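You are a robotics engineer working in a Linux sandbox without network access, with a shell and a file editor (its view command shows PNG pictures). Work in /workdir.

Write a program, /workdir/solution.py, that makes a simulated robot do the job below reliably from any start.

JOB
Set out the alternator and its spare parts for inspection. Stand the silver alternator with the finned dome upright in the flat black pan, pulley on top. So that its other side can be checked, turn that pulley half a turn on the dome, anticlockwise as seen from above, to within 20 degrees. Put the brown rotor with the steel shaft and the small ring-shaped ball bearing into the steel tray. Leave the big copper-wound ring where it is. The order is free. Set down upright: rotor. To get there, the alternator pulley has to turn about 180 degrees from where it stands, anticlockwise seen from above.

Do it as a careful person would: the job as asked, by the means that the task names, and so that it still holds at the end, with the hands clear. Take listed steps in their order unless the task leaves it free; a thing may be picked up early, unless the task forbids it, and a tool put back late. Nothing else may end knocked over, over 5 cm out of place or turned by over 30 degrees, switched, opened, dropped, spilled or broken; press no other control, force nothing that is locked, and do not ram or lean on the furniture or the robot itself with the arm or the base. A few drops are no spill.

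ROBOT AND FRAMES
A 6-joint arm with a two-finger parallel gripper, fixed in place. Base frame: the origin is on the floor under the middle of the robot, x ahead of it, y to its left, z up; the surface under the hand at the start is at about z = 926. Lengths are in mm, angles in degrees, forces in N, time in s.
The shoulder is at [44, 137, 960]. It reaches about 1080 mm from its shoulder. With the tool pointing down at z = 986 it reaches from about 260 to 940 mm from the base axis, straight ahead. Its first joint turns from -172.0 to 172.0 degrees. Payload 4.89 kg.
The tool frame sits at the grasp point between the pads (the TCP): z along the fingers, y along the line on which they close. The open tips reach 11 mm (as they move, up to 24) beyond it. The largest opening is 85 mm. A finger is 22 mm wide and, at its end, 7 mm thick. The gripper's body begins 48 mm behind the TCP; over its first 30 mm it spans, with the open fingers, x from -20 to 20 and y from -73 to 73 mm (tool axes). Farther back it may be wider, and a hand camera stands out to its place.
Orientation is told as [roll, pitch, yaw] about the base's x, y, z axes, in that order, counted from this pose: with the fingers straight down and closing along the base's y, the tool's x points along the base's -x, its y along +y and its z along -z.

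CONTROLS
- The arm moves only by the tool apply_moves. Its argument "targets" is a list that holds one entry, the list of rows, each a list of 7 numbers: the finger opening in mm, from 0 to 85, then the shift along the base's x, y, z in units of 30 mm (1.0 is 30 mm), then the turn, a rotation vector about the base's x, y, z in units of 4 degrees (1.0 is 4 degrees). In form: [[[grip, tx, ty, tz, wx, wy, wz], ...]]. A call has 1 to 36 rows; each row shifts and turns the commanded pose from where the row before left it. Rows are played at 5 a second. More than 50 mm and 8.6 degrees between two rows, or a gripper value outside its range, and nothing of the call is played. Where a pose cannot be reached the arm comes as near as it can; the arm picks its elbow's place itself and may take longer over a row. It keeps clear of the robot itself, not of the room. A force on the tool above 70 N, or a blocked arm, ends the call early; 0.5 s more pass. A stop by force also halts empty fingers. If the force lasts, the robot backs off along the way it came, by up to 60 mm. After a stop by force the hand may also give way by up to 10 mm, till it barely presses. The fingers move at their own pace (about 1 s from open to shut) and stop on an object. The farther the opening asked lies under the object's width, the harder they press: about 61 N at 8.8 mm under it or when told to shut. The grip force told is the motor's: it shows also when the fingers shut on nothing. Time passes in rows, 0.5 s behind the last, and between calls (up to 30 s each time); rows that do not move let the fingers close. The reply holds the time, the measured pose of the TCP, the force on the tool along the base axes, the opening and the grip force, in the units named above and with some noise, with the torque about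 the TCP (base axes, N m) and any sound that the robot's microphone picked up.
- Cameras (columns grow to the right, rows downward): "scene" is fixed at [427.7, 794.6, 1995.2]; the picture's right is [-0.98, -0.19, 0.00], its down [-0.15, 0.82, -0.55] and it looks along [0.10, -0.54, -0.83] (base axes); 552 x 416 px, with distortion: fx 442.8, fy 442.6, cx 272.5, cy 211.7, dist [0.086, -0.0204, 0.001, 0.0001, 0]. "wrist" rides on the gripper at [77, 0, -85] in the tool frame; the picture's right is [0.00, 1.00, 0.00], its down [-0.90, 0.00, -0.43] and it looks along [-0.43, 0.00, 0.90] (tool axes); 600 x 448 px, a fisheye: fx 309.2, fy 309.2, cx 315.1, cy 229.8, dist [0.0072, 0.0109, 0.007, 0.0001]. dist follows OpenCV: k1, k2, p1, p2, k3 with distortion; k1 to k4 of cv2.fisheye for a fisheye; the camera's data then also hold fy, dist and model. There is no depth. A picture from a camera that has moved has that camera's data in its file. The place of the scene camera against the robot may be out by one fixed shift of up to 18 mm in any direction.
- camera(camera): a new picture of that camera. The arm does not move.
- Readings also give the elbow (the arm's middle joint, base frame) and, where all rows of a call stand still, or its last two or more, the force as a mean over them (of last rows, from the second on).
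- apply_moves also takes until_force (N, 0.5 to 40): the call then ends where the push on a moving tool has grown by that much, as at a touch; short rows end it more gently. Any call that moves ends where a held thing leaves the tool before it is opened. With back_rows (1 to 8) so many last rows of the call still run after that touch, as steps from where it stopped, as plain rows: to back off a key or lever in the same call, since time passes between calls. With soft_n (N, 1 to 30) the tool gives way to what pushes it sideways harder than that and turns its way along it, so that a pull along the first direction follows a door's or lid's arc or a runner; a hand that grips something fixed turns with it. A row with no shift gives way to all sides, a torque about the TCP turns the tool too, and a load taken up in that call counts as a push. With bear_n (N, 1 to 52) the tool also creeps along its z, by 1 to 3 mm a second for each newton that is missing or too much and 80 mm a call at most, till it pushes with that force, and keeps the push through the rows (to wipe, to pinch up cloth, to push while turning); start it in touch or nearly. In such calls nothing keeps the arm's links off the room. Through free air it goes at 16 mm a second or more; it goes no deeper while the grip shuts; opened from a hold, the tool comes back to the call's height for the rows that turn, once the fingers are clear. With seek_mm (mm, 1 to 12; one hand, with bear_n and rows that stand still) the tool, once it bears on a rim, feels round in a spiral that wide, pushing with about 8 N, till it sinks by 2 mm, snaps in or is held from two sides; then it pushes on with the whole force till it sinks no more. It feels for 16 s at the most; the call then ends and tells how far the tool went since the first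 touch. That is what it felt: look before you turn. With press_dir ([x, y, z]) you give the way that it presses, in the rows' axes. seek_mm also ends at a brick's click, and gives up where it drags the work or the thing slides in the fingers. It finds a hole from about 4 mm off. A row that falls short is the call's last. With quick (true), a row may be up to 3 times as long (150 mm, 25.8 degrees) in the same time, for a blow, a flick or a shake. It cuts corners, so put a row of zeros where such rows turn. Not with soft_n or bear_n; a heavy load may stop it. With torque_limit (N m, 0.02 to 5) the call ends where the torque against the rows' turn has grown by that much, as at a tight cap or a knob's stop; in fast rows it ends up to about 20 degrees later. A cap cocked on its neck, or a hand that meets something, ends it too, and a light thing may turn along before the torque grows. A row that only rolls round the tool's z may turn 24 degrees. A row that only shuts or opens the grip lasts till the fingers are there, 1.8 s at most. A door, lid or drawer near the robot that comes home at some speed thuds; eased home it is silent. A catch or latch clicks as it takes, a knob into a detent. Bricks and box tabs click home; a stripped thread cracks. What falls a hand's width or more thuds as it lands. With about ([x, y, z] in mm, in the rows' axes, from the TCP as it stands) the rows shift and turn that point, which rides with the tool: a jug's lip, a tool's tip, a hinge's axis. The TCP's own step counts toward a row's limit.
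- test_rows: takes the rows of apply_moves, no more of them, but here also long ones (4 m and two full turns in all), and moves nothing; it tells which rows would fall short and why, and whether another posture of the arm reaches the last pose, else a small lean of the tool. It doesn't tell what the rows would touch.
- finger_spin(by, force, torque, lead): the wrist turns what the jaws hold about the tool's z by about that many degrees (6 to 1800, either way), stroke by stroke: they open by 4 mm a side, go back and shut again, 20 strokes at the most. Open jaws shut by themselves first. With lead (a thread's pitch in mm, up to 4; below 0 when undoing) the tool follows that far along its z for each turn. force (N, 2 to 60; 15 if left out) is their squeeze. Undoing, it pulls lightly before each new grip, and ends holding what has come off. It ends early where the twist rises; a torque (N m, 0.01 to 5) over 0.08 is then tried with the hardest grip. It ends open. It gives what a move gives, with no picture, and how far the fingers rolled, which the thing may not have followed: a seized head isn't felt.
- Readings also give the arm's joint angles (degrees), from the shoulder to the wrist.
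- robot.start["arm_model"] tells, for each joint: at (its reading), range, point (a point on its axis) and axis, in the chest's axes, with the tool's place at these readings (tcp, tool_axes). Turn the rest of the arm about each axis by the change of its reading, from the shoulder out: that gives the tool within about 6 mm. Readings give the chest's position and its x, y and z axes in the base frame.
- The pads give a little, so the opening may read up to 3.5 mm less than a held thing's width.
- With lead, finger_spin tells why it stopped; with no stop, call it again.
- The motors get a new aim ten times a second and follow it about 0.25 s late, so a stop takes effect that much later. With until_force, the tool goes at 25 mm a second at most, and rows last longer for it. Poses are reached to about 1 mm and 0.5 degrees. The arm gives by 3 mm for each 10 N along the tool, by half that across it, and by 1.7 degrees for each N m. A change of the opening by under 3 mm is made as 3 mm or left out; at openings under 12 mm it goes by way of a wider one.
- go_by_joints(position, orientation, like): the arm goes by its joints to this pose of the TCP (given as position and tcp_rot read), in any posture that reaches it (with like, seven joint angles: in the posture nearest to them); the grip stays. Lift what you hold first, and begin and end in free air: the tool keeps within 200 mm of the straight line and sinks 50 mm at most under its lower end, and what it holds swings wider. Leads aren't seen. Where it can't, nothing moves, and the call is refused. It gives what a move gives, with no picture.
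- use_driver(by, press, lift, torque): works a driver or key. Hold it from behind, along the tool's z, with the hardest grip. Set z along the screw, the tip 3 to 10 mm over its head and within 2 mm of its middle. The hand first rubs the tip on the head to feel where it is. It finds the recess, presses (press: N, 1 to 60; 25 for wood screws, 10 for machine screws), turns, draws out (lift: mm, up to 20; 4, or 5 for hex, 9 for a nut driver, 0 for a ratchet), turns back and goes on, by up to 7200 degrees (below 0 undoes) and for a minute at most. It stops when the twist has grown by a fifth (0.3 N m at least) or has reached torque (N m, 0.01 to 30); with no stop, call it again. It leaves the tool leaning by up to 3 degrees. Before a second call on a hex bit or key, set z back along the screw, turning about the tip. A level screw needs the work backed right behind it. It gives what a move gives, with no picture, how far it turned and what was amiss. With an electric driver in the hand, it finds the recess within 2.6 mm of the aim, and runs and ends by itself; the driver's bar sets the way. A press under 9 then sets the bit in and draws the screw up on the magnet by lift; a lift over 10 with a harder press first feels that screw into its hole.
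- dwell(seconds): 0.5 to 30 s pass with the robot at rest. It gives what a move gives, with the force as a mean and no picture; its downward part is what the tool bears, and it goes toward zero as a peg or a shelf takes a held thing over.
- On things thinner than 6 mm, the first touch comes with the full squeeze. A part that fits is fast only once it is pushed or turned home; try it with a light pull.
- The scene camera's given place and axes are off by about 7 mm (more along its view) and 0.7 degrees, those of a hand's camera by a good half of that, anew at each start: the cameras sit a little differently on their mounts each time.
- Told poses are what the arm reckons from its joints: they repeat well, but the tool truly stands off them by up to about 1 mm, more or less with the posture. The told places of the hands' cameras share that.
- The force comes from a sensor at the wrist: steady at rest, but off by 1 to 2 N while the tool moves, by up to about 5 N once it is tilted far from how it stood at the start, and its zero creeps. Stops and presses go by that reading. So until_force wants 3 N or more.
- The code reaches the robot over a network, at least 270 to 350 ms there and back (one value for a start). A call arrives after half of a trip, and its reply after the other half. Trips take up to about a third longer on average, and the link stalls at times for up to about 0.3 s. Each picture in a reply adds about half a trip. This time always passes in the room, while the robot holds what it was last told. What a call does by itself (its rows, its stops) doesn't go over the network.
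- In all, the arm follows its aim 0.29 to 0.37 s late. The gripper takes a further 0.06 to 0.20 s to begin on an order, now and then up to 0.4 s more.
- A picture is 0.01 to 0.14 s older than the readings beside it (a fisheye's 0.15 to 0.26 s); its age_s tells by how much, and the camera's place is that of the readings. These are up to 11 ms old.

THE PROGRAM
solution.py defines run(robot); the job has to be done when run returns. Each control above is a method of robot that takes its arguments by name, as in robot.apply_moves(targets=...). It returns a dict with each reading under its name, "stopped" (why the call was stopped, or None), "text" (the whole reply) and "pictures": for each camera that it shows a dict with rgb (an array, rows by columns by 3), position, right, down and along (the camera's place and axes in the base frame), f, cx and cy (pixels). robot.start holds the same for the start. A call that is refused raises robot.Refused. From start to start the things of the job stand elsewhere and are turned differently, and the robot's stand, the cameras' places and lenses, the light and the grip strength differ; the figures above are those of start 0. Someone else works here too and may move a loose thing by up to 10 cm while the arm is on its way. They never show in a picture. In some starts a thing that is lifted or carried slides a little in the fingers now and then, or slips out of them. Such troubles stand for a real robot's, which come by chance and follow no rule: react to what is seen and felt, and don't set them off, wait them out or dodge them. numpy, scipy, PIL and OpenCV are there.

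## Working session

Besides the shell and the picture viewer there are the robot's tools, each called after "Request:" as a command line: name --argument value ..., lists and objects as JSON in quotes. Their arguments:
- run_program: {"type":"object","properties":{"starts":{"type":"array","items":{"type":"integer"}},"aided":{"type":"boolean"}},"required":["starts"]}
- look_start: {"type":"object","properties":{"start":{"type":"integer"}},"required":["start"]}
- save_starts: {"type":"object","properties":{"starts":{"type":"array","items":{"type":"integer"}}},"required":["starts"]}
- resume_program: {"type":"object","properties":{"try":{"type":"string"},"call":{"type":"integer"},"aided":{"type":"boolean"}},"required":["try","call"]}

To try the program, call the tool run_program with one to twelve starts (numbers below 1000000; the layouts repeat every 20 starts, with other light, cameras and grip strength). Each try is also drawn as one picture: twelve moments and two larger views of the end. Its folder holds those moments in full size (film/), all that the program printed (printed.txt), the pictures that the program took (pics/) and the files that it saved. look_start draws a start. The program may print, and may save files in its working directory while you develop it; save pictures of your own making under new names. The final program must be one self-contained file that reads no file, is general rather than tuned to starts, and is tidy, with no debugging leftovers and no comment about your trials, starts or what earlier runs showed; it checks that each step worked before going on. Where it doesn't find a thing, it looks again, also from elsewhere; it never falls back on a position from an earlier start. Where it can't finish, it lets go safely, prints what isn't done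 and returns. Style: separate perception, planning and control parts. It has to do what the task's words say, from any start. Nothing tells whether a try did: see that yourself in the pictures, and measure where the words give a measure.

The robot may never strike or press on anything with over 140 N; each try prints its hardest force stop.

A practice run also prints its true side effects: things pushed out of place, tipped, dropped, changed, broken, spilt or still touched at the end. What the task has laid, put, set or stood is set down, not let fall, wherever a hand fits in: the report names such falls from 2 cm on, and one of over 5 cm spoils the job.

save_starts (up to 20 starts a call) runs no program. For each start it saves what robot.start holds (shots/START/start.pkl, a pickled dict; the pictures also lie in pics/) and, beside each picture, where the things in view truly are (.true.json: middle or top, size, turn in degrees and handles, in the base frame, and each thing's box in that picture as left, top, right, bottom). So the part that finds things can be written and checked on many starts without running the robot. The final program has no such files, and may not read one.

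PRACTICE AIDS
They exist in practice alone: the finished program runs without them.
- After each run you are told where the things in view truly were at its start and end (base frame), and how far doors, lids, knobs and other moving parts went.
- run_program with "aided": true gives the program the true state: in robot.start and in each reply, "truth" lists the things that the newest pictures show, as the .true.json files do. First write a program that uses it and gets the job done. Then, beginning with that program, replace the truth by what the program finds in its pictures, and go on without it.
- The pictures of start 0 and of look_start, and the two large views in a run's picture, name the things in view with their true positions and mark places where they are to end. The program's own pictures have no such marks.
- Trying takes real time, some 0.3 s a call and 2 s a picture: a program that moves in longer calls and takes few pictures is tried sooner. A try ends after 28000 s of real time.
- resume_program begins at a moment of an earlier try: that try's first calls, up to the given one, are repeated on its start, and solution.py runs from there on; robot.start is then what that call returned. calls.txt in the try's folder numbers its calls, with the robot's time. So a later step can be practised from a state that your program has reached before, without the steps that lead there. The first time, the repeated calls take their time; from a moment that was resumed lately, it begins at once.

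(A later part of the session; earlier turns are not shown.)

```bash
cd /workdir && ls dev && wc -l dev/p*.py && cat dev/p2_planning.py
```

```text
base.py
build.sh
cam.py
clean.py
dbg.py
dbgrun.py
ed.py
frames.pkl
good_v1.py
good_v2.py
kin0.py
layouts.pkl
layouts2.pkl
lib.py
mont.py
p0_common.py
p1_perception.py
p2_planning.py
p3_control.py
p4_job.py
probe_mast.py
resume.py
scen.py
scen1.py
survey.py
t_bias.py
t_c.py
t_claw.py
t_fp.py
t_fp2.py
t_held.py
t_layout.py
t_lead.py
t_max.py
t_noise.py
t_plan.py
t_rand.py
t_scene.py
t_tip.py
t_tipv.py
t_wrist.py
  150 dev/p0_common.py
  436 dev/p1_perception.py
  451 dev/p2_planning.py
   74 dev/p3_control.py
  475 dev/p4_job.py
   18 dev/probe_mast.py
 1604 total
# ======================================================================================
# Planning
# ======================================================================================

CAMERA_IN_TOOL = np.array([77.0, 0.0, -85.0])
CLEAR_SIGHT = np.array([-0.17, 0.0, 0.985])     # line of sight that is well clear of the fingers
STANDOFF = 70.0                                 # length of the straight approach to a grasp
LIFT_OFF = 10.0                                 # the least gap under a carried thing
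CARRY_GAP = 16.0                                # between a carried thing and what it passes over
AWKWARD = 80.0                                  # cost of a grasp that is better avoided

# width: between the pads; opening: on the way in and out; droop: how much lower the thing may hang,
# as the arm gives and the thing slides; touch: the force that ends a set-down
Grip = namedtuple("Grip", "thing width opening weight droop touch speed")
GRIPS = {
    "bearing": Grip("bearing", 47, 66, 0, 0, 4, 150),
    "rotor": Grip("rotor", 50, 80, 16, 10, 8, 130),
    "shaft": Grip("rotor", 17, 60, 0, 0, 30, 25),
    "nudge": Grip("rotor", 0, 0, 0, 0, 12, 25),
    "alternator": Grip("alternator", 60, 85, 45, 24, 20, 110),
}
# heading: of the camera's side of the hand; lean: of the fingers toward that heading
Grasp = namedtuple("Grasp", "xy heading lean")


def tool_axes(heading, lean):
    """Tool axes, as columns, for fingers that close along a level line."""
    heading, lean = np.broadcast_arrays(heading, np.radians(lean))
    ahead = at_height(direction(heading), 0.0)
    cos, sin = np.cos(lean)[..., None], np.sin(lean)[..., None]
    x, z = cos * ahead + sin * UP, sin * ahead - cos * UP
    return np.stack([x, np.cross(z, x), z], -1)


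def tip_reach(opening):
    """How far the fingertips stand beyond the TCP: they swing forward as they close."""
    return np.sqrt(57.15 ** 2 - (opening / 2 - 4.9) ** 2) - 32.2


def backed_off(pose, distance):
    return Pose(pose.position - distance * pose.axes[..., 2], pose.axes)


def raised(pose, distance):
    return Pose(pose.position + distance * UP, pose.axes)


def hand_spheres(opening):
    """Spheres (x, y, z, radius in the tool frame) that cover the gripper and its camera."""
    tip, pad = tip_reach(opening), opening / 2
    finger = [(x, pad + 4, tip - back, 4) for x in (-8, 0, 8) for back in (3, 10)]
    finger += [(x, pad + 6, tip - back, 7) for x in (-5, 5) for back in (19, 30)]
    finger += [(x, pad + out, tip - 49, 10) for x in (-8, 8) for out in (6, 22)]
    finger += [(x, y, z, 12) for x in (-9, 9) for y, z in ((pad + 19, -58), (pad / 2 + 32, -76))]
    body = [(x, y, -62, 14) for x in (-7, 7) for y in (-26, 0, 26)]
    body += [(0, 0, z, 40) for z in (-105, -130, -160, -190)]
    body += [(84, 0, -98, 32), (52, 0, -112, 20)]
    return np.array(finger + [(x, -y, z, r) for x, y, z, r in finger] + body, float)


class Kinematics:
    """Closed-form model of the arm with its elbow up; works on arrays of poses."""

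    def __init__(self, start):
        model = start["arm_model"]
        point, axis = np.array(model["point"]), np.array(model["axis"])
        self.base = point[0] + start["chest position"]
        self.upper_arm = length(np.cross(point[3] - point[1], axis[1]))
        self.forearm = length(np.cross(point[4] - point[3], axis[1]))
        self.offset = (point[5] - point[0]) @ axis[1]
        self.wrist = abs((point[6] - point[5]) @ axis[5])
        self.hand = (np.array(model["tcp"]) - point[5]) @ axis[6]
        limits = np.delete(np.array(model["range"]), 2, 0)
        self.low = limits[:, 0] + (4, 4, 5, 4, 4, 2)
        self.high = limits[:, 1] - (4, 4, 12, 4, 4, 2)
        self.low[4], self.high[4] = 25, 155     # clear of the wrist's singularity

    def joints(self, pose):
        x, y, z = np.moveaxis(pose.axes, -1, 0)
        centre = pose.position - self.hand * z - self.base
        aside = np.arcsin(self.offset / np.maximum(length(centre[..., :2]), self.offset))
        pan = bearing_of(centre) - np.degrees(aside)
        out, side = at_height(direction(pan), 0.0), at_height(direction(pan + 90), 0.0)
        link = np.cross(z, side)
        link /= length(link)[..., None]
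        wrist = centre - self.wrist * link
        far, high = (wrist * out).sum(-1), wrist[..., 2]
        a, b = self.upper_arm, self.forearm
        elbow = np.arccos(np.clip((far ** 2 + high ** 2 - a * a - b * b) / (2 * a * b), -1, 1))
        shoulder = np.arctan2(far, high) - np.arctan2(b * np.sin(elbow), a + b * np.cos(elbow))
        pitch = shoulder + elbow + np.arctan2(link[..., 2], (link * out).sum(-1))
        swing = np.arccos((z * side).sum(-1))
        roll = np.arctan2((y * link).sum(-1), -(x * link).sum(-1))
        return np.degrees(np.stack([np.radians(pan), shoulder, elbow, pitch, swing, roll], -1))

    @staticmethod
    def mast_limit(joints):
        """How far right the first joint may turn before the arm meets the mast on the stand."""
        shoulder, slope = joints[..., 1], joints[..., 1] + joints[..., 2]
        pole = np.interp(shoulder, (-10, 0, 10, 20, 40, 60), (-104, -111, -111, -106, -112, -140))
        head = np.interp(slope, (64, 80, 90), (-70, -103, -113)) - 1.2 * np.maximum(shoulder, 0)
        return np.maximum(pole, head)

    def allows(self, joints):
        within = ((joints >= self.low) & (joints <= self.high)).all(-1)
        return within & (joints[..., 0] >= self.mast_limit(joints))

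    def reaches(self, pose):
        return self.allows(self.joints(pose))

    def forward(self, joints):
        """The tool's pose, and the links as (one end, other end, radius)."""
        pan = joints[..., 0]
        shoulder, elbow, pitch, swing, roll = np.moveaxis(np.radians(joints[..., 1:, None]), -2, 0)
        out, side = at_height(direction(pan), 0.0), at_height(direction(pan + 90), 0.0)
        bend = self.base + self.upper_arm * (np.sin(shoulder) * out + np.cos(shoulder) * UP)
        slope = shoulder + elbow
        wrist = bend + self.forearm * (np.sin(slope) * out + np.cos(slope) * UP)
        link = np.cos(pitch - slope) * out + np.sin(pitch - slope) * UP
        z = np.sin(swing) * np.cross(side, link) + np.cos(swing) * side
        x = -np.cos(roll) * link - np.sin(roll) * np.cross(z, link)
        knuckle = wrist + self.offset * side
        centre = knuckle + self.wrist * link
        links = [((self.base + 2 * bend) / 3 + self.offset * side, bend + self.offset * side, 50),
                 (bend + self.offset * side, bend, 58), (bend, wrist, 40),
                 (wrist - 20 * side, knuckle, 40), (knuckle - 10 * link, centre, 41),
                 (centre - 20 * z, centre + 60 * z, 42)]
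        return Pose(centre + self.hand * z, np.stack([x, np.cross(z, x), z], -1)), links


class Planner:
    """Chooses views, grasps and paths that are within reach and clear of the things."""

    def __init__(self, kinematics, bench):
        self.kinematics = kinematics
        self.bench = bench

    def supposing(self, name, place):
        """A planner for the bench as it would be with one thing moved."""
        places = {**self.bench.places, name: place}
        return Planner(self.kinematics, replace(self.bench, places=places))

    def obstacles(self, ignore):
        """(prism, place, height of its top, hollow) for everything but the ignored thing."""
        bench = self.bench
        found = [(prism, place, bench.foot(name) + prism.height, name in CONTAINERS)
                 for name, place in bench.places.items() if name != ignore
                 for prism in SHAPES[name]]
        return found + [(CLUTTER, Place(xy, 0.0), bench.height + CLUTTER.height, False)
                        for xy in bench.clutter]

    def clearance(self, joints, opening, ignore=None, enough=40.0):
        """Least gap between the robot and the things for each row of joint angles."""
        pose, links = self.kinematics.forward(joints)
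        hand = hand_spheres(opening)
        share = np.linspace(0, 1, 7)[:, None]
        centres = [pose.position[:, None] + hand[:, :3] @ np.swapaxes(pose.axes, 1, 2)]
        centres += [a[:, None] + share * (b - a)[:, None] for a, b, _ in links]
        centres = np.concatenate(centres, 1)
        radii = np.concatenate([hand[:, 3]] + [np.full(len(share), r) for _, _, r in links])
        radii = np.broadcast_to(radii, centres.shape[:2])
        lowest = centres[..., 2] - radii
        gaps = np.minimum(np.where(radii > 9, lowest - self.bench.height, enough), enough)
        for prism, place, top, hollow in self.obstacles(ignore):
            near = lowest < top + enough
            points = centres[near]
            flat = outline_distance(prism, place, points[:, :2])
            if hollow:
                flat = np.maximum(flat, -flat - WALL_THICKNESS)
            distance = corner_distance(flat, points[:, 2] - top)
            gaps[near] = np.minimum(gaps[near], distance - radii[near])
        return gaps.min(1)

    def transit(self, joints, goal, opening):
        """Tool poses along a move by the joints, with the shoulder drawn up as far as needed."""
        end = self.kinematics.joints(goal)
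        share = np.linspace(0, 1, 61)[:, None]
        progress = np.clip(1.3 * share - 0.15, 0, 1)
        arch = np.sin(np.pi / 2 * np.clip(4 * np.minimum(share, 1 - share), 0, 1))
        wanted = min(30.0, self.clearance(np.array([joints, end]), opening).min() - 2)
        options = []
        for lift in (0, 6, 12, 20, 30):
            path = joints + (progress if lift else share) * (end - joints)
            path = path - lift * arch * np.array([0, 1, 0, 1, 0, 0])
            path[:, 0] = np.maximum(path[:, 0], self.kinematics.mast_limit(path))
            options.append((min(self.clearance(path, opening).min(), wanted), -lift, path))
            if options[-1][0] >= wanted:
                break
        gap, _, path = max(options, key=lambda option: option[:2])
        if gap < min(wanted, 3):
            raise Setback("no clear way for the arm")
        return self.kinematics.forward(path)[0]

    def view(self, joints, target, distance, avoid=()):
        """A pose with the hand camera above the target; `avoid` lists headings already used."""
        heading, lean, slant, scale = combinations(
            np.arange(-180, 180, 10), np.arange(-40, 61, 10), np.arange(0, 51, 5), (1, 0.85, 1.2))
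        inward = direction(bearing_of(self.kinematics.base - target))
        sight = -at_height(np.sin(np.radians(slant))[:, None] * inward, np.cos(np.radians(slant)))
        axes = tool_axes(heading, lean)
        position = target - (distance * scale)[:, None] * sight - axes @ CAMERA_IN_TOOL
        angles = self.kinematics.joints(Pose(position, axes))
        askew = np.degrees(np.arccos(np.clip(((axes @ CLEAR_SIGHT) * sight).sum(-1), -1, 1)))
        cost = slant + askew ** 2 / 12 + 50 * abs(scale - 1) + 0.03 * length(angles - joints)
        for used in avoid:
            cost += 0.5 * np.maximum(70 - abs(wrap(heading - used)), 0)
        usable = np.flatnonzero(self.kinematics.allows(angles) & (angles[:, 2] > 20) & (askew < 25))
        usable = usable[np.argsort(cost[usable])][:300]
        if len(usable):
            usable = usable[self.clearance(angles[usable], FULL_OPENING) > 30]
        if not len(usable):
            raise Setback("no place to look from")
        return Pose(position[usable[0]], axes[usable[0]])

    def grasp_pose(self, name, grasp, foot):
        """The tool's pose for a grasp of a thing whose foot is at the given height."""
        lean = np.radians(np.abs(grasp.lean)) + 1e-6
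        tip = tip_reach(GRIPS[name].width)
        corner_below = tip * np.cos(lean) + PAD_HALF_WIDTH * np.sin(lean)
        corner_ahead = tip * np.sin(lean) - PAD_HALF_WIDTH * np.cos(lean)
        if name == "rotor":         # by the drum's two faces, above the shaft
            ahead, height = 0.0, ROTOR_RADIUS + 35
        elif name == "shaft":       # by the end that points at the hand
            ahead, height = 58.0, ROTOR_RADIUS + 6
        elif name == "nudge":       # with the fingertips just above a rotor that lies level
            ahead, height = corner_ahead, 2 * ROTOR_RADIUS + corner_below
        elif name == "alternator":  # by the pulley, with the fingertips just off the dome
            ahead, height = np.maximum(corner_ahead - 2, 0), 129.5 + corner_below
        else:                       # by the middle of the pads' strip that is low enough
            back = -6 * np.tan(lean)
            front = np.minimum(6 / np.tan(lean), back + 2 * PAD_HALF_WIDTH / np.cos(lean))
            stretch = 3 * ramp(np.abs(grasp.lean), 40, 46)
            ahead, height = corner_ahead + (back + front) / 2 + stretch, 1.5 + corner_below
        ahead = np.asarray(np.sign(grasp.lean) * ahead)
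        xy = grasp.xy - ahead[..., None] * direction(grasp.heading)
        return Pose(at_height(xy, foot + height), tool_axes(grasp.heading, grasp.lean))

    def access_cost(self, name, pose):
        """Grows as grasp poses get cramped; infinite if they or their approach are impossible."""
        stages = [self.kinematics.joints(backed_off(pose, back)) for back in (0, 25, STANDOFF)]
        usable = np.all([self.kinematics.allows(joints) for joints in stages], 0)
        grip, gap = GRIPS[name], np.zeros(len(usable))
        gap[usable] = np.min([self.clearance(joints[usable], grip.opening, grip.thing, 16.0)
                              for joints in stages], 0)
        elbow = stages[0][:, 2]
        cost = (16 - gap) ** 2 / 5 + 0.5 * np.maximum(25 - elbow, 0) + np.maximum(elbow - 130, 0)
        return np.where(gap > -2, cost + 30 * np.maximum(3 - gap, 0), np.inf)

    def picks(self, name, joints):
        """Ways to take hold of a thing, with their costs."""
        place = self.bench.places[name]
        leans = np.r_[-60:30:2, 30:73]
        if name == "rotor":
            side, skew, lean = combinations((-90, 90), np.arange(-20, 21, 5), leans)
            heading = place.yaw + side + skew
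        else:
            heading, lean = combinations(np.arange(-180, 180, 2), leans)
            across = self.bench.perch() if name == "alternator" else None
            skew = 0 if across is None else wrap(heading - across, 180)
        pose = self.grasp_pose(name, Grasp(place.xy, heading, lean), self.bench.foot(name))
        lifted = self.kinematics.joints(raised(pose, GRIPS[name].droop + LIFT_OFF))
        cost = self.access_cost(name, pose) + np.maximum(lean, -1.5 * lean) + 2 * np.abs(skew)
        cost += 2 * np.maximum(14 - lifted[:, 2], 0) + 0.02 * abs(lifted[:, 5] - joints[5])
        cost[~self.kinematics.allows(lifted)] = np.inf
        return Grasp(place.xy, heading, lean), cost

    def spots(self, name):
        """Places for a thing in its container, with their costs."""
        bench, container = self.bench, DESTINATION[name]
        box, half = bench.places[container], SHAPES[container][0].half
        along, across, yaw = combinations(np.linspace(-0.7, 0.7, 21) * half[0],
                                          np.linspace(-0.55, 0.55, 11) * half[1],
                                          box.yaw + np.arange(0, 360, 10))
        place = Place(box.xy + turned(np.stack([along, across], -1), box.yaw), yaw)
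        rotor, bearing = bench.places.get("rotor"), bench.places.get("bearing")
        ring = SHAPES["bearing"][0].radius
        gaps, cost = [room_inside(name, place, container, box)], 0.06 * np.hypot(along, across)
        if name == "alternator":    # it swivels under the pulley, so its ears may point anywhere
            gaps = [half[0] - abs(along) - 92, half[1] - abs(across) - 92]
        elif name == "bearing":     # at one end, which leaves the middle to the rotor
            cost = 0.2 * abs(abs(along) - 70)
            if rotor:
                gaps += [outline_distance(part, rotor, place.xy) - ring for part in SHAPES["rotor"]]
        elif bearing and bench.is_over("tray", bearing.xy):     # the shaft may reach over it
            gaps += [outline_distance(SHAPES["rotor"][0], place, bearing.xy) - ring]
        else:                       # aside, to leave room for the bearing
            cost = 0.6 * np.maximum(40 - abs(along), 0)
        room = np.min(gaps, 0)
        cost += sum(np.maximum(60 - length(place.xy - spot), 0) for spot in bench.blocked)
        return place, np.where(room > 6, cost + np.maximum(22 - room, 0) ** 2 / 8, np.inf)

    def drop(self, name, pick):
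        """The best way to set a held thing down in its container, and its cost."""
        container = DESTINATION[name]
        place, cost = self.spots(name)
        xy, heading = place.xy, place.yaw - 90
        pose = self.grasp_pose(name, Grasp(xy, heading, pick.lean), self.bench.ground(xy[0]))
        joints = self.kinematics.joints(pose)
        start = self.kinematics.joints(self.grasp_pose(name, pick, self.bench.height))
        cost += 0.05 * abs((joints[:, 0] - start[0]) - (joints[:, 5] - start[5]))
        hover = raised(pose, SHAPES[container][0].height + GRIPS[name].droop + CARRY_GAP)
        usable = np.flatnonzero(np.isfinite(cost) & self.kinematics.allows(joints)
                                & self.kinematics.reaches(hover))
        usable = usable[np.argsort(cost[usable])][:1500]
        cost = cost[usable] + self.access_cost(name, Pose(pose.position[usable], pose.axes[usable]))
        if not np.isfinite(cost).any():
            return None, np.inf
        best = usable[cost.argmin()]
        return Grasp(xy[best], heading[best], pick.lean), cost.min()

    def transfer(self, name, joints):
        """The best grasp that serves both to lift a thing and to set it down, and its cost."""
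        picks, costs = self.picks(name, joints)
        best, least = None, np.inf
        while costs.min() + 3 < least:
            index = costs.argmin()
            pick = Grasp(picks.xy, picks.heading[index], picks.lean[index])
            drop, cost = self.drop(name, pick)
            if costs[index] + cost < least and self.carry(name, pick, drop):
                best, least = pick, costs[index] + cost
            alike = (picks.lean == pick.lean) & (abs(wrap(picks.heading - pick.heading)) <= 90)
            costs[alike] = np.inf
        return best, least

    def tray_order(self, joints):
        """The bearing and the rotor, in the order in which they hinder each other least."""
        def cost(order):
            trial, total = self, 0.0
            for name in order:
                pick, effort = trial.transfer(name, joints)
                if pick is None:
                    return np.inf
                drop = trial.drop(name, pick)[0]
                trial = trial.supposing(name, Place(drop.xy, drop.heading + 90))
                total += effort
            return total

        usual = ["bearing", "rotor"]
        swap = self.bench.knows("tray", *usual) and cost(usual) > cost(usual[::-1]) + 8
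        return usual[::-1] if swap else usual

    def routes(self, name, start, end):
        """Ways across the bench with the height of what lies under them, low and short first."""
        sweep = max(length(np.array(p.half)) + p.radius for p in SHAPES[name]) + 18
        share = np.linspace(0, 1, 41)
        bow, peak = combinations(np.arange(-280, 281, 40), (0.6, 1, 1.7))
        aside = bow[:, None] * np.sin(np.pi * share ** peak[:, None])
        ways = (start + share[:, None] * (end - start)
                + aside[..., None] * direction(bearing_of(end - start) + 90))
        tops = np.full(aside.shape, self.bench.height)
        for prism, place, top, hollow in self.obstacles(name):
            distance = outline_distance(prism, place, ways)
            passed = (abs(distance) if hollow else distance) < sweep
            tops[passed] = np.maximum(tops[passed], top)
        rim = self.bench.height + SHAPES[DESTINATION[name]][0].height
        cost = (length(np.diff(ways, axis=1)).sum(1) + 10 * np.maximum(tops.max(1), rim + 4)
                + 10 * np.maximum(80 - self.bench.inset(ways).min(1), 0))
        return [(ways[i], tops[i], max(tops[i].max(), rim)) for i in np.argsort(cost)]

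    def carry(self, name, pick, drop):
        """Tool poses that take a held thing, level and low, to just above where it is set down."""
        ends = [self.kinematics.joints(self.grasp_pose(name, grasp, self.bench.height))
                for grasp in (pick, drop)]
        change = ends[1] - ends[0]
        turn = change[0] - change[5]
        turn += wrap(drop.heading - pick.heading - turn)
        routes, droop = self.routes(name, pick.xy, drop.xy), GRIPS[name].droop
        share = np.linspace(0, 1, len(routes[0][0]))
        timings = (share, ramp(share, 0.6, 1), ramp(share, 0, 0.4))
        for extra, (way, tops, highest), timing in product((0, 25, 60), routes, timings):
            grasps = Grasp(way, pick.heading + timing * turn, pick.lean)
            levels = np.linspace(self.bench.height + LIFT_OFF, highest + CARRY_GAP + extra, 20)
            levels = droop + levels[:, None]
            reached = self.kinematics.reaches(self.grasp_pose(name, grasps, levels))
            reached[0, 0] = True
            feet = np.where(reached, levels, -np.inf).max(0)
            if (feet < tops + droop + LIFT_OFF - 0.1).any():
                continue
            path = self.grasp_pose(name, grasps, feet)
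            gaps = self.clearance(self.kinematics.joints(path), GRIPS[name].width, name)
            if gaps.min() >= min(12, gaps[0]):
                return path
        return None

    def slides_freely(self, way, yaws):
        """Tells if the rotor can go this way over the bench without meeting anything."""
        outline = np.vstack([rectangle(prism.half) for prism in SHAPES["rotor"]])
        points = way[:, None] + turned(outline, yaws[:, None])
        gaps = self.bench.inset(points) - 30
        for prism, place, _, hollow in self.obstacles("rotor"):
            distance = outline_distance(prism, place, points)
            gaps = np.minimum(gaps, abs(distance) if hollow else distance)
        return gaps.min() > min(10, gaps[0].min() - 0.5)

    def rotor_slide(self, joints):
        """Grasps of the shaft that, in turn, slide the rotor to where it is easier to lift."""
        place, foot = self.bench.places["rotor"], self.bench.foot("rotor")
        outward = bearing_of(place.xy - self.kinematics.base[:2])
        heading = outward + wrap(place.yaw - outward, 180)
        steps, share = np.arange(-200, 201, 40), np.linspace(0, 1, 21)
        x, y, turn = combinations(steps, steps, np.arange(-60, 61, 20))
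        effort = 0.2 * np.hypot(x, y) + 0.4 * abs(turn)
        best, least = None, self.picks("rotor", joints)[1].min()
        for i in np.argsort(effort):
            way, headings = place.xy + share[:, None] * (x[i], y[i]), heading + share * turn[i]
            if effort[i] >= least or not self.slides_freely(way, headings):
                continue
            trial = self.supposing("rotor", Place(way[-1], headings[-1]))
            cost = effort[i] + trial.picks("rotor", joints)[1].min()
            if cost >= least:
                continue
            for skew, lean in product((0, -10, 10), range(0, 61, 10)):
                grasps = Grasp(way, headings + skew, lean)
                total = (cost + abs(skew) + 0.2 * lean
                         + self.access_cost("shaft", self.grasp_pose("shaft", grasps, foot)).max())
                if total < least:
                    best, least = grasps, total
        return best

    def rotor_nudge(self, joints):
        """Two poses between which the shut fingers brush a tipped rotor toward its raised end."""
        place, foot = self.bench.places["rotor"], self.bench.foot("rotor")
        way = place.xy + np.outer((-50, 10), np.sign(place.pitch) * direction(place.yaw))
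        heading, lean = combinations(np.arange(-180, 180, 10), np.arange(-40, 61, 10))
        poses = [self.grasp_pose("nudge", Grasp(xy, heading, lean), foot) for xy in way]
        cost = (sum(self.access_cost("nudge", pose) for pose in poses) + abs(lean)
                + 0.02 * abs(self.kinematics.joints(poses[0])[:, 5] - joints[5]))
        if not np.isfinite(cost).any():
            raise Setback("the tipped rotor is out of reach")
        return [Pose(pose.position[cost.argmin()], pose.axes[cost.argmin()]) for pose in poses]

    def pulley_stroke(self, angle, joints):
        """Grasps that, one after the other, turn the pulley by the angle or a good part of it."""
        place, foot = self.bench.places["alternator"], self.bench.foot("alternator")
        heading = np.sign(angle) * np.arange(0, 720, 5.0)
        options = []
        for lean in range(-45, 46, 5):
            pose = self.grasp_pose("alternator", Grasp(place.xy, heading, lean), foot + 2)
            cost, roll = self.access_cost("alternator", pose), self.kinematics.joints(pose)[:, 5]
            for strokes, first in product(range(1, 7), range(len(heading) // 2)):
                span = slice(first, first + int(np.ceil(abs(angle) / strokes / 5)) + 1)
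                if abs(np.diff(roll[span])).max() < 90:
                    total = (cost[span].max() + abs(lean) + 10 * strokes
                             + 0.02 * abs(roll[first] - joints[5]))
                    options.append((total, heading[first], lean, angle / strokes))
        total, first, lean, stroke = min(options)
        if not np.isfinite(total):
            raise Setback("the pulley is out of reach")
        return Grasp(place.xy, first + np.linspace(0, stroke, 37), lean)
```

```bash
cd /workdir && cat dev/p4_job.py
```

```text
# ======================================================================================
# The job
# ======================================================================================

PULLEY_TURN = 180.0
PULLEY_TOLERANCE = 7.0
MOVED_REACH = 150.0         # how far from its last known place a thing is looked for
ROUNDS = 3                  # over all steps, each with a check of the whole bench at its end
ATTEMPTS = 6                # at a step in each round
# For each thing: the height that the camera aims at, and from how far.
VIEWS = {"stator": (30, 400), "pan": (30, 430), "tray": (40, 330),
         "alternator": (PULLEY_TOP, 210), "rotor": (45, 280), "bearing": (13, 260)}
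STEPS = {"bearing": "putting the bearing into the tray", "rotor": "putting the rotor into the tray",
         "alternator": "standing the alternator in the pan", "pulley": "turning the pulley"}


class Scout:
    """Takes the hand camera about and keeps the model of the bench up to date."""

    def __init__(self, robot, arm, planner):
        self.robot, self.arm, self.planner, self.bench = robot, arm, planner, planner.bench
        self.base = planner.kinematics.base[:2]
        self.mounts = []            # measured places of the hand camera in the tool frame
        self.leads = {name: [] for name in LOOKS}
        self.vain_searches = dict.fromkeys(LOOKS, 0)
        self.nut_at_start = None
        self.pulley_turn = 0.0

    def travel(self, pose):
        """Takes the empty hand to a pose; tells if it got all the way."""
        arrived = self.arm.follow(self.planner.transit(self.arm.joints, pose, FULL_OPENING))
        if self.arm.stopped:
            reason = self.arm.stopped
            self.arm.move(raised(self.arm.pose, 60), speed=25, until_force=30)
            raise Setback(f"the arm was {reason}")
        self.arm.settle()
        return arrived

    def photograph(self):
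        """A picture of the hand camera, from its measured mount and with the gripper left out."""
        data = self.robot.camera(camera="wrist")["pictures"]["wrist"]
        pose, width = self.arm.pose, self.arm.width
        if len(self.mounts) < 3 and width > FULL_OPENING - 2:
            mount = measure_mount(data, pose, width)
            if mount is not None:
                self.mounts.append(mount)
        mount = np.median(self.mounts, 0) if self.mounts else CAMERA_IN_TOOL
        picture = Picture(data, pose.position + pose.axes @ mount - data["position"])
        for part in hand_parts(width):
            picture.hide(pose.position + part @ pose.axes.T, margin=3)
        return picture

    def look_at(self, xy, height, distance, avoid=()):
        target = at_height(xy, self.bench.height + height)
        self.arm.opening = FULL_OPENING
        self.travel(self.planner.view(self.arm.joints, target, distance, avoid))
        return self.photograph()

    def hide(self, picture, name):
        if name in self.bench.places:
            for part in solid_parts(name, self.bench.places[name], self.bench.foot(name)):
                picture.hide(part, margin=5)

    def gather_leads(self, picture, names, centre, reach):
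        """Notes where the named things may be, going by one picture."""
        for name in names:
            found = spot_candidates(picture, name, self.bench, centre, reach)
            self.leads[name] += [lead for lead in found if lead.score > 0.04]
            self.leads[name].sort(key=lambda lead: -lead.score)
            if found and found[0].score > 0.15:
                for part in placed_parts(name, found[0].place, self.bench.height):
                    picture.hide(part)

    def shows_well(self, picture, name):
        height, distance = VIEWS[name]
        middle = at_height(self.bench.places[name].xy, self.bench.height + height)
        sight = middle - picture.position
        rim = middle + at_height(circle(LOOKS[name].ring[1]), 0.0)
        return (length(sight) < min(distance + 200, -1.4 * sight[2])
                and np.isfinite(picture.sample("red", rim)).all())

    def study(self, picture, subject):
        """Updates the bench from a picture of the hand camera; tells if the subject was found."""
        bench, found = self.bench, False
        for name in (name for name in LOOKS if name in bench.places):
            known = bench.places[name]
            if name == subject or self.shows_well(picture, name):
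                place = measure(picture, name, bench, known, MOVED_REACH)
                if place and (name in (subject, "stator") or length(place.xy - known.xy) > 15):
                    bench.places[name] = place
                    found = found or name == subject
            if found and name == subject == "alternator":
                self.note_nut(picture)
            if name not in CONTAINERS:
                self.hide(picture, name)
        for name in CONTAINERS:
            self.hide(picture, name)
        self.note_clutter(picture, bench.places[subject].xy)
        return found

    def note_clutter(self, picture, centre):
        bench = self.bench
        reach, old = 0.7 * (picture.position[2] - bench.height), bench.clutter
        if len(old):
            unseen = np.isnan(picture.sample("red", at_height(old, bench.height + 20)))
            old = old[unseen | (length(old - centre) >= reach)]
        bench.clutter = np.vstack([old, find_clutter(picture, bench, centre, reach)])

    def note_nut(self, picture):
        """Corrects the reckoned turn of the pulley by its nut, if that is seen from above."""
        place, foot = self.bench.places["alternator"], self.bench.foot("alternator")
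        sight = picture.position - at_height(place.xy, foot + PULLEY_TOP)
        if length(sight[:2]) < 0.7 * sight[2] and self.bench.perch() is None:
            angle = measure_nut(picture, place, foot)
            if self.nut_at_start is None:
                self.nut_at_start = angle - self.pulley_turn
            self.pulley_turn += wrap(angle - self.nut_at_start - self.pulley_turn, 60)

    def inspect(self, name, avoid=()):
        """Looks at where a thing is thought to be; tells if it was found there."""
        try:
            return self.study(self.look_at(self.bench.places[name].xy, *VIEWS[name], avoid), name)
        except Setback:
            return False

    def follow_leads(self, name, least_score):
        known = self.bench.places.get(name)
        for _ in range(3):
            leads = self.leads[name]
            if not leads or leads[0].score < least_score:
                break
            self.bench.places[name] = place = leads[0].place
            self.leads[name] = [lead for lead in leads if length(lead.place.xy - place.xy) > 50]
            if self.inspect(name):
                return True
            del self.bench.places[name]
        if known:
            self.bench.places[name] = known
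        return False

    def search(self, name):
        """Looks for a lost thing with both cameras, from all over the bench."""
        scene = Picture(self.robot.camera(camera="scene")["pictures"]["scene"])
        self.leads[name] = []
        self.gather_leads(scene, LOOKS, self.base, 1250)
        last = self.bench.places.get(name, Place(self.arm.pose.position[:2], 0.0)).xy
        spots = last + square_grid(1500, 250).reshape(-1, 2)
        spots = spots[(self.bench.inset(spots) > 0) & (abs(length(spots - self.base) - 720) < 420)]
        for spot in spots[np.argsort(length(spots - last))][:16]:
            if self.follow_leads(name, 0.2):
                return True
            with suppress(Setback):
                picture = self.look_at(spot, 0, 450)
                if name in DESTINATION:
                    self.hide(picture, "stator")
                    place = measure(picture, name, self.bench, Place(spot, 0.0), 300)
                    self.leads[name] += [Sighting(place, 1.0)] if place else []
                self.gather_leads(picture, [name], spot, 450)
        return self.follow_leads(name, 0.0)

    def locate(self, name):
        """Measures a thing from straight above, searching for it if it has gone."""
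        for _ in range(3):
            before = self.bench.places.get(name)
            if not (before and (self.inspect(name) or self.inspect(name, [self.arm.heading]))
                    or self.vain_searches[name] < 2 and self.search(name)):
                self.vain_searches[name] += 1
                raise Setback(f"the {name} was not found")
            self.vain_searches[name] = 0
            if before and length(self.bench.places[name].xy - before.xy) < 50:
                return

    def touch_bench(self, centre):
        """The height at which the closed fingertips meet a bare spot near the centre."""
        arm, bench, kinematics = self.arm, self.bench, self.planner.kinematics
        picture = self.look_at(centre, 0, 430)
        spots = find_bare_spots(picture, bench, centre, 350)
        self.gather_leads(picture, LOOKS, centre, 450)
        spot, turn = combinations(np.arange(0, len(spots), 7), (0, -40, 40))
        above = Pose(at_height(spots[spot], bench.height + 60), tool_axes(arm.heading + turn, 0))
        joints = kinematics.joints(above)
        usable = (kinematics.allows(joints) & kinematics.reaches(raised(above, 60))
                  & (self.planner.clearance(joints, 0) > 35))
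        if not usable.any():
            raise Setback("no bare spot is within reach")
        best = np.where(usable, length(joints - arm.joints), np.inf).argmin()
        above = Pose(above.position[best], above.axes[best])
        arm.opening = 0
        self.travel(raised(above, 60))
        arm.move(raised(above, -65), speed=22, until_force=5)
        touched = arm.stopped
        arm.settle()
        height = arm.pose.position[2] - CLOSED_TIP
        arm.move(raised(above, 60), speed=120)
        if not touched or abs(height - NOMINAL_BENCH) > 25:
            raise Setback("the fingers did not meet the bench")
        return height

    def feel_bench(self):
        """Finds the bench's height: the lower of two touches, as one may meet a flat thing."""
        heights = []
        centres = [place.xy for place in self.bench.places.values()]
        for centre in centres + [self.base + 650 * direction(angle) for angle in (-30, 20, -80)]:
            with suppress(Setback):
                heights.append(self.touch_bench(centre))
            if len(heights) == 2:
                self.bench.height = min(heights)
                return
        raise Setback("the bench top was not found")

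    def look_over_bench(self):
        """Takes wide views with the hand camera until there is a good lead for every thing."""
        spots = self.base + 650 * direction(np.arange(120, -151, -45))
        for spot in spots[self.bench.inset(spots) > 50]:
            if all(leads and leads[0].score > 0.22 for leads in self.leads.values()):
                return
            with suppress(Setback):
                self.gather_leads(self.look_at(spot, 0, 500), LOOKS, spot, 500)

    def survey(self):
        """Finds the bench and the things on it."""
        bench, scene = self.bench, Picture(self.robot.start["pictures"]["scene"])
        bench.corners = find_bench(scene, bench.height, self.base, 1400)
        self.gather_leads(scene, LOOKS, self.base, 1250)
        self.look_over_bench()
        bench.places = {name: leads[0].place for name, leads in self.leads.items() if leads}
        self.feel_bench()
        bench.places = {name: leads[0].place for name, leads in self.leads.items() if leads}
        for name in ("pan", "alternator", "rotor", "stator", "bearing", "tray"):
            with suppress(Setback):
                self.locate(name)


class Job:
    """Carries out the steps, checks each of them and repeats those that did not work."""

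    def __init__(self, robot):
        self.failures = (Setback, robot.Refused)
        self.arm = Arm(robot)
        self.bench = Bench()
        self.planner = Planner(Kinematics(robot.start), self.bench)
        self.scout = Scout(robot, self.arm, self.planner)
        self.held = None

    def withdraw(self, opening):
        """Lets go and backs away along the fingers."""
        self.arm.set_fingers(opening)
        self.held = None
        self.arm.move(backed_off(self.arm.pose, STANDOFF), speed=100)

    def confirm(self, grip, grasp):
        """Checks from close by that the thing is still there. Returns the grasp, refined."""
        name, known = grip.thing, self.bench.places[grip.thing]
        picture = self.scout.photograph()
        self.scout.hide(picture, "stator")
        seen = measure(picture, name, self.bench, known, 60)
        if not seen and grasp.lean <= -12:      # too slanted a view to tell
            return grasp
        slack = 2 if name in self.bench.unsettled else 1
        if (not seen or length(seen.xy - known.xy) > slack * min(grip.opening - grip.width, 24) / 2
                or name == "rotor" and abs(wrap(seen.yaw - known.yaw, 180)) > slack * 8):
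            raise Setback(f"the {name} is not where it was measured")
        return grasp._replace(xy=(known.xy + seen.xy) / 2) if grasp.lean >= 0 else grasp

    def take_hold(self, name, grasp, squeeze, above=0.0):
        """Closes the fingers on a thing after a last look at it. Returns the grasp as made."""
        arm, grip = self.arm, GRIPS[name]
        foot = self.bench.foot(grip.thing) + above
        if not self.scout.travel(backed_off(self.planner.grasp_pose(name, grasp, foot), STANDOFF)):
            raise Setback(f"the arm fell short of the {name}")
        grasp = self.confirm(grip, grasp)
        arm.opening = grip.opening
        goal = self.planner.grasp_pose(name, grasp, foot)
        if not arm.move(goal, speed=25, until_force=10):
            # A thing that has fallen may lie propped up on something.
            if name not in self.bench.unsettled or length(goal.position - arm.pose.position) > 20:
                self.withdraw(grip.opening)
                raise Setback(f"the fingers met something on the way to the {name}")
            arm.move(backed_off(arm.aim, 2), speed=25)
        arm.set_fingers(max(grip.width - squeeze, 0))
        if not -4 < arm.width - grip.width < 8:
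            width = arm.width
            self.withdraw(grip.opening)
            raise Setback(f"the fingers closed to {width:.0f} mm, which is not the {name}")
        return grasp

    def is_holding(self):
        return self.arm.width > GRIPS[self.held].width - 10

    def track(self, grasp):
        """Moves the held thing along with the hand in the model. Returns the grasp as it now is."""
        name, arm = self.held, self.arm
        now = grasp._replace(heading=bearing_of(arm.aim.axes[:, 0]))
        shift = arm.aim.position - self.planner.grasp_pose(name, now, 0.0).position
        now = now._replace(xy=now.xy + shift[:2])
        yaw = self.bench.places[name].yaw + now.heading - grasp.heading
        self.bench.places[name] = Place(now.xy, yaw)
        if not self.is_holding():
            raise Setback(f"the {name} slipped out of the fingers")
        return now

    def carry(self, grasp, goal):
        name, speed = self.held, GRIPS[self.held].speed
        path = goal and self.planner.carry(name, grasp, goal)
        if not path:
            raise Setback(f"there is no clear way for the {name}")
        arrived = (self.arm.move(Pose(path.position[0], path.axes[0]), speed=speed / 2)
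                   and self.arm.follow(path, speed=speed, spin=speed / 5))
        self.arm.settle()
        grasp = self.track(grasp)
        if not arrived:
            raise Setback(f"the {name} was held up on its way")
        return grasp

    def container_moved(self):
        """Looks past the held thing at its container, and follows that if it has been moved."""
        bench, name = self.bench, DESTINATION[self.held]
        picture, known = self.scout.photograph(), bench.places[name]
        near, far = (fit_container(picture, name, known, bench.height, reach)
                     for reach in (12, MOVED_REACH))
        moved = far.score > 1.3 * near.score + 0.1
        if moved:
            bench.places[name] = far.place
        return moved

    def lower(self):
        """Lowers the held thing until it goes no deeper; a jolt in the fingers also ends a move."""
        arm = self.arm
        for _ in range(5):
            before = arm.pose.position[2]
            down = raised(arm.aim, self.bench.height - arm.aim.position[2])
            arm.move(down, speed=20, until_force=GRIPS[self.held].touch)
            if before - arm.pose.position[2] < 4 or not self.is_holding():
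                return

    def deliver(self, grasp):
        """Takes the held thing over its container and lowers it onto the floor there."""
        name = self.held
        for _ in range(3):
            grasp = self.carry(grasp, self.planner.drop(name, grasp)[0])
            if not self.container_moved():
                break
        self.lower()
        grasp = self.track(grasp)
        standing = self.planner.grasp_pose(name, grasp, self.bench.foot(name))
        if self.arm.pose.position[2] > standing.position[2] + 20:
            self.bench.blocked.append(grasp.xy)
            raise Setback(f"the {name} met something above the {DESTINATION[name]}'s floor")

    def transport(self, name):
        """Takes a thing to its container and checks that it is in there."""
        arm, grip = self.arm, GRIPS[name]
        grasp, _ = self.planner.transfer(name, arm.joints)
        if grasp is None:
            raise Setback(f"no grasp of the {name} is within reach")
        unloaded = arm.force[2]
        grasp = self.take_hold(name, grasp, squeeze=grip.width)
        self.held = name
        self.bench.unsettled.add(name)
        arm.move(raised(arm.aim, grip.droop + LIFT_OFF), speed=30)
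        arm.settle()
        grasp = self.track(grasp)
        if grip.weight and unloaded - arm.force[2] < 0.5 * grip.weight:
            raise Setback(f"the {name} does not hang in the fingers")
        try:
            self.deliver(grasp)
        except Setback:
            self.carry(self.track(grasp), grasp)
            raise
        self.withdraw(grip.opening)
        self.bench.unsettled.remove(name)
        self.scout.locate(name)
        if not self.bench.is_home(name):
            raise Setback(f"the {name} is not in the {DESTINATION[name]}")

    def level_rotor(self):
        """Rocks the rotor back onto its drum from the end of its shaft."""
        arm, grip = self.arm, GRIPS["nudge"]
        start, end = self.planner.rotor_nudge(arm.joints)
        arm.opening = grip.opening
        if (self.scout.travel(backed_off(start, STANDOFF))
                and arm.move(start, speed=grip.speed, until_force=grip.touch)):
            arm.move(end, speed=grip.speed, until_force=grip.touch)
        self.withdraw(grip.opening)
        self.scout.locate("rotor")

    def slide_rotor(self, grasps):
        """Draws the rotor nearer by the end of its shaft."""
        grip = GRIPS["shaft"]
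        self.take_hold("shaft", Grasp(grasps.xy[0], grasps.heading[0], grasps.lean), squeeze=9)
        path = self.planner.grasp_pose("shaft", grasps, self.bench.foot("rotor"))
        self.arm.follow(path, speed=grip.speed, spin=12, until_force=grip.touch)
        self.withdraw(grip.opening)

    def make_way_for_rotor(self):
        """Moves the bearing out of the tray's middle, or else brings the rotor within reach."""
        places = self.bench.places
        if self.is_done("bearing") and length(places["bearing"].xy - places["tray"].xy) < 50:
            self.scout.locate("bearing")
            self.transport("bearing")
        elif grasps := self.planner.rotor_slide(self.arm.joints):
            self.slide_rotor(grasps)
        self.scout.locate("rotor")

    def put_away(self, name):
        self.scout.locate(DESTINATION[name])
        self.scout.locate(name)
        if self.bench.places[name].pitch:
            self.level_rotor()
        if not self.bench.is_home(name):
            if name == "rotor" and self.planner.transfer(name, self.arm.joints)[1] > AWKWARD:
                self.make_way_for_rotor()
            self.transport(name)

    def turn_pulley(self):
        """Turns the pulley stroke by stroke, checking its nut against the ears after each."""
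        arm, scout = self.arm, self.scout
        for _ in range(8):
            scout.locate("alternator")
            if self.is_done("pulley"):
                return
            stroke = self.planner.pulley_stroke(PULLEY_TURN - scout.pulley_turn, arm.joints)
            first = stroke._replace(heading=stroke.heading[0])
            stroke = stroke._replace(xy=self.take_hold("alternator", first, squeeze=7, above=2).xy)
            foot = self.bench.foot("alternator")
            arm.follow(self.planner.grasp_pose("alternator", stroke, foot + 2), spin=30)
            halfway = stroke.heading.mean()
            scout.pulley_turn += halfway + wrap(arm.heading - halfway) - first.heading
            self.withdraw(FULL_OPENING)
        raise Setback("the pulley does not follow the fingers")

    def is_done(self, step):
        if step == "pulley":
            return abs(PULLEY_TURN - self.scout.pulley_turn) < PULLEY_TOLERANCE
        lost = any(self.scout.vain_searches[name] for name in (step, DESTINATION[step]))
        return self.bench.is_home(step) and not lost

    def attempt(self, step):
        """Tries a step once; if it fails, whatever is held is set down and let go."""
        try:
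            if step != "pulley":
                self.put_away(step)
            elif self.is_done("alternator"):
                self.turn_pulley()
        except self.failures as failure:
            print(f"Setback in {STEPS[step]}: {failure}.")
            if self.held:
                if self.is_holding():
                    self.lower()
                self.withdraw(GRIPS[self.held].opening)

    def work(self):
        self.scout.survey()
        steps = self.planner.tray_order(self.arm.joints) + ["alternator", "pulley"]
        for _ in range(ROUNDS):
            for step, _ in product(steps, range(ATTEMPTS)):
                if not self.is_done(step):
                    self.attempt(step)
            for name in ("tray", "bearing", "rotor", "alternator", "pan"):
                with suppress(Setback):
                    self.scout.locate(name)
            if all(map(self.is_done, steps)):
                return

    def run(self):
        try:
            self.work()
        except self.failures as failure:
            print(f"Stopped: {failure}.")
        undone = [text for step, text in STEPS.items() if not self.is_done(step)]
        print(f"Not done: {', '.join(undone)}." if undone else "All is set out.")


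def run(robot):
    Job(robot).run()
```

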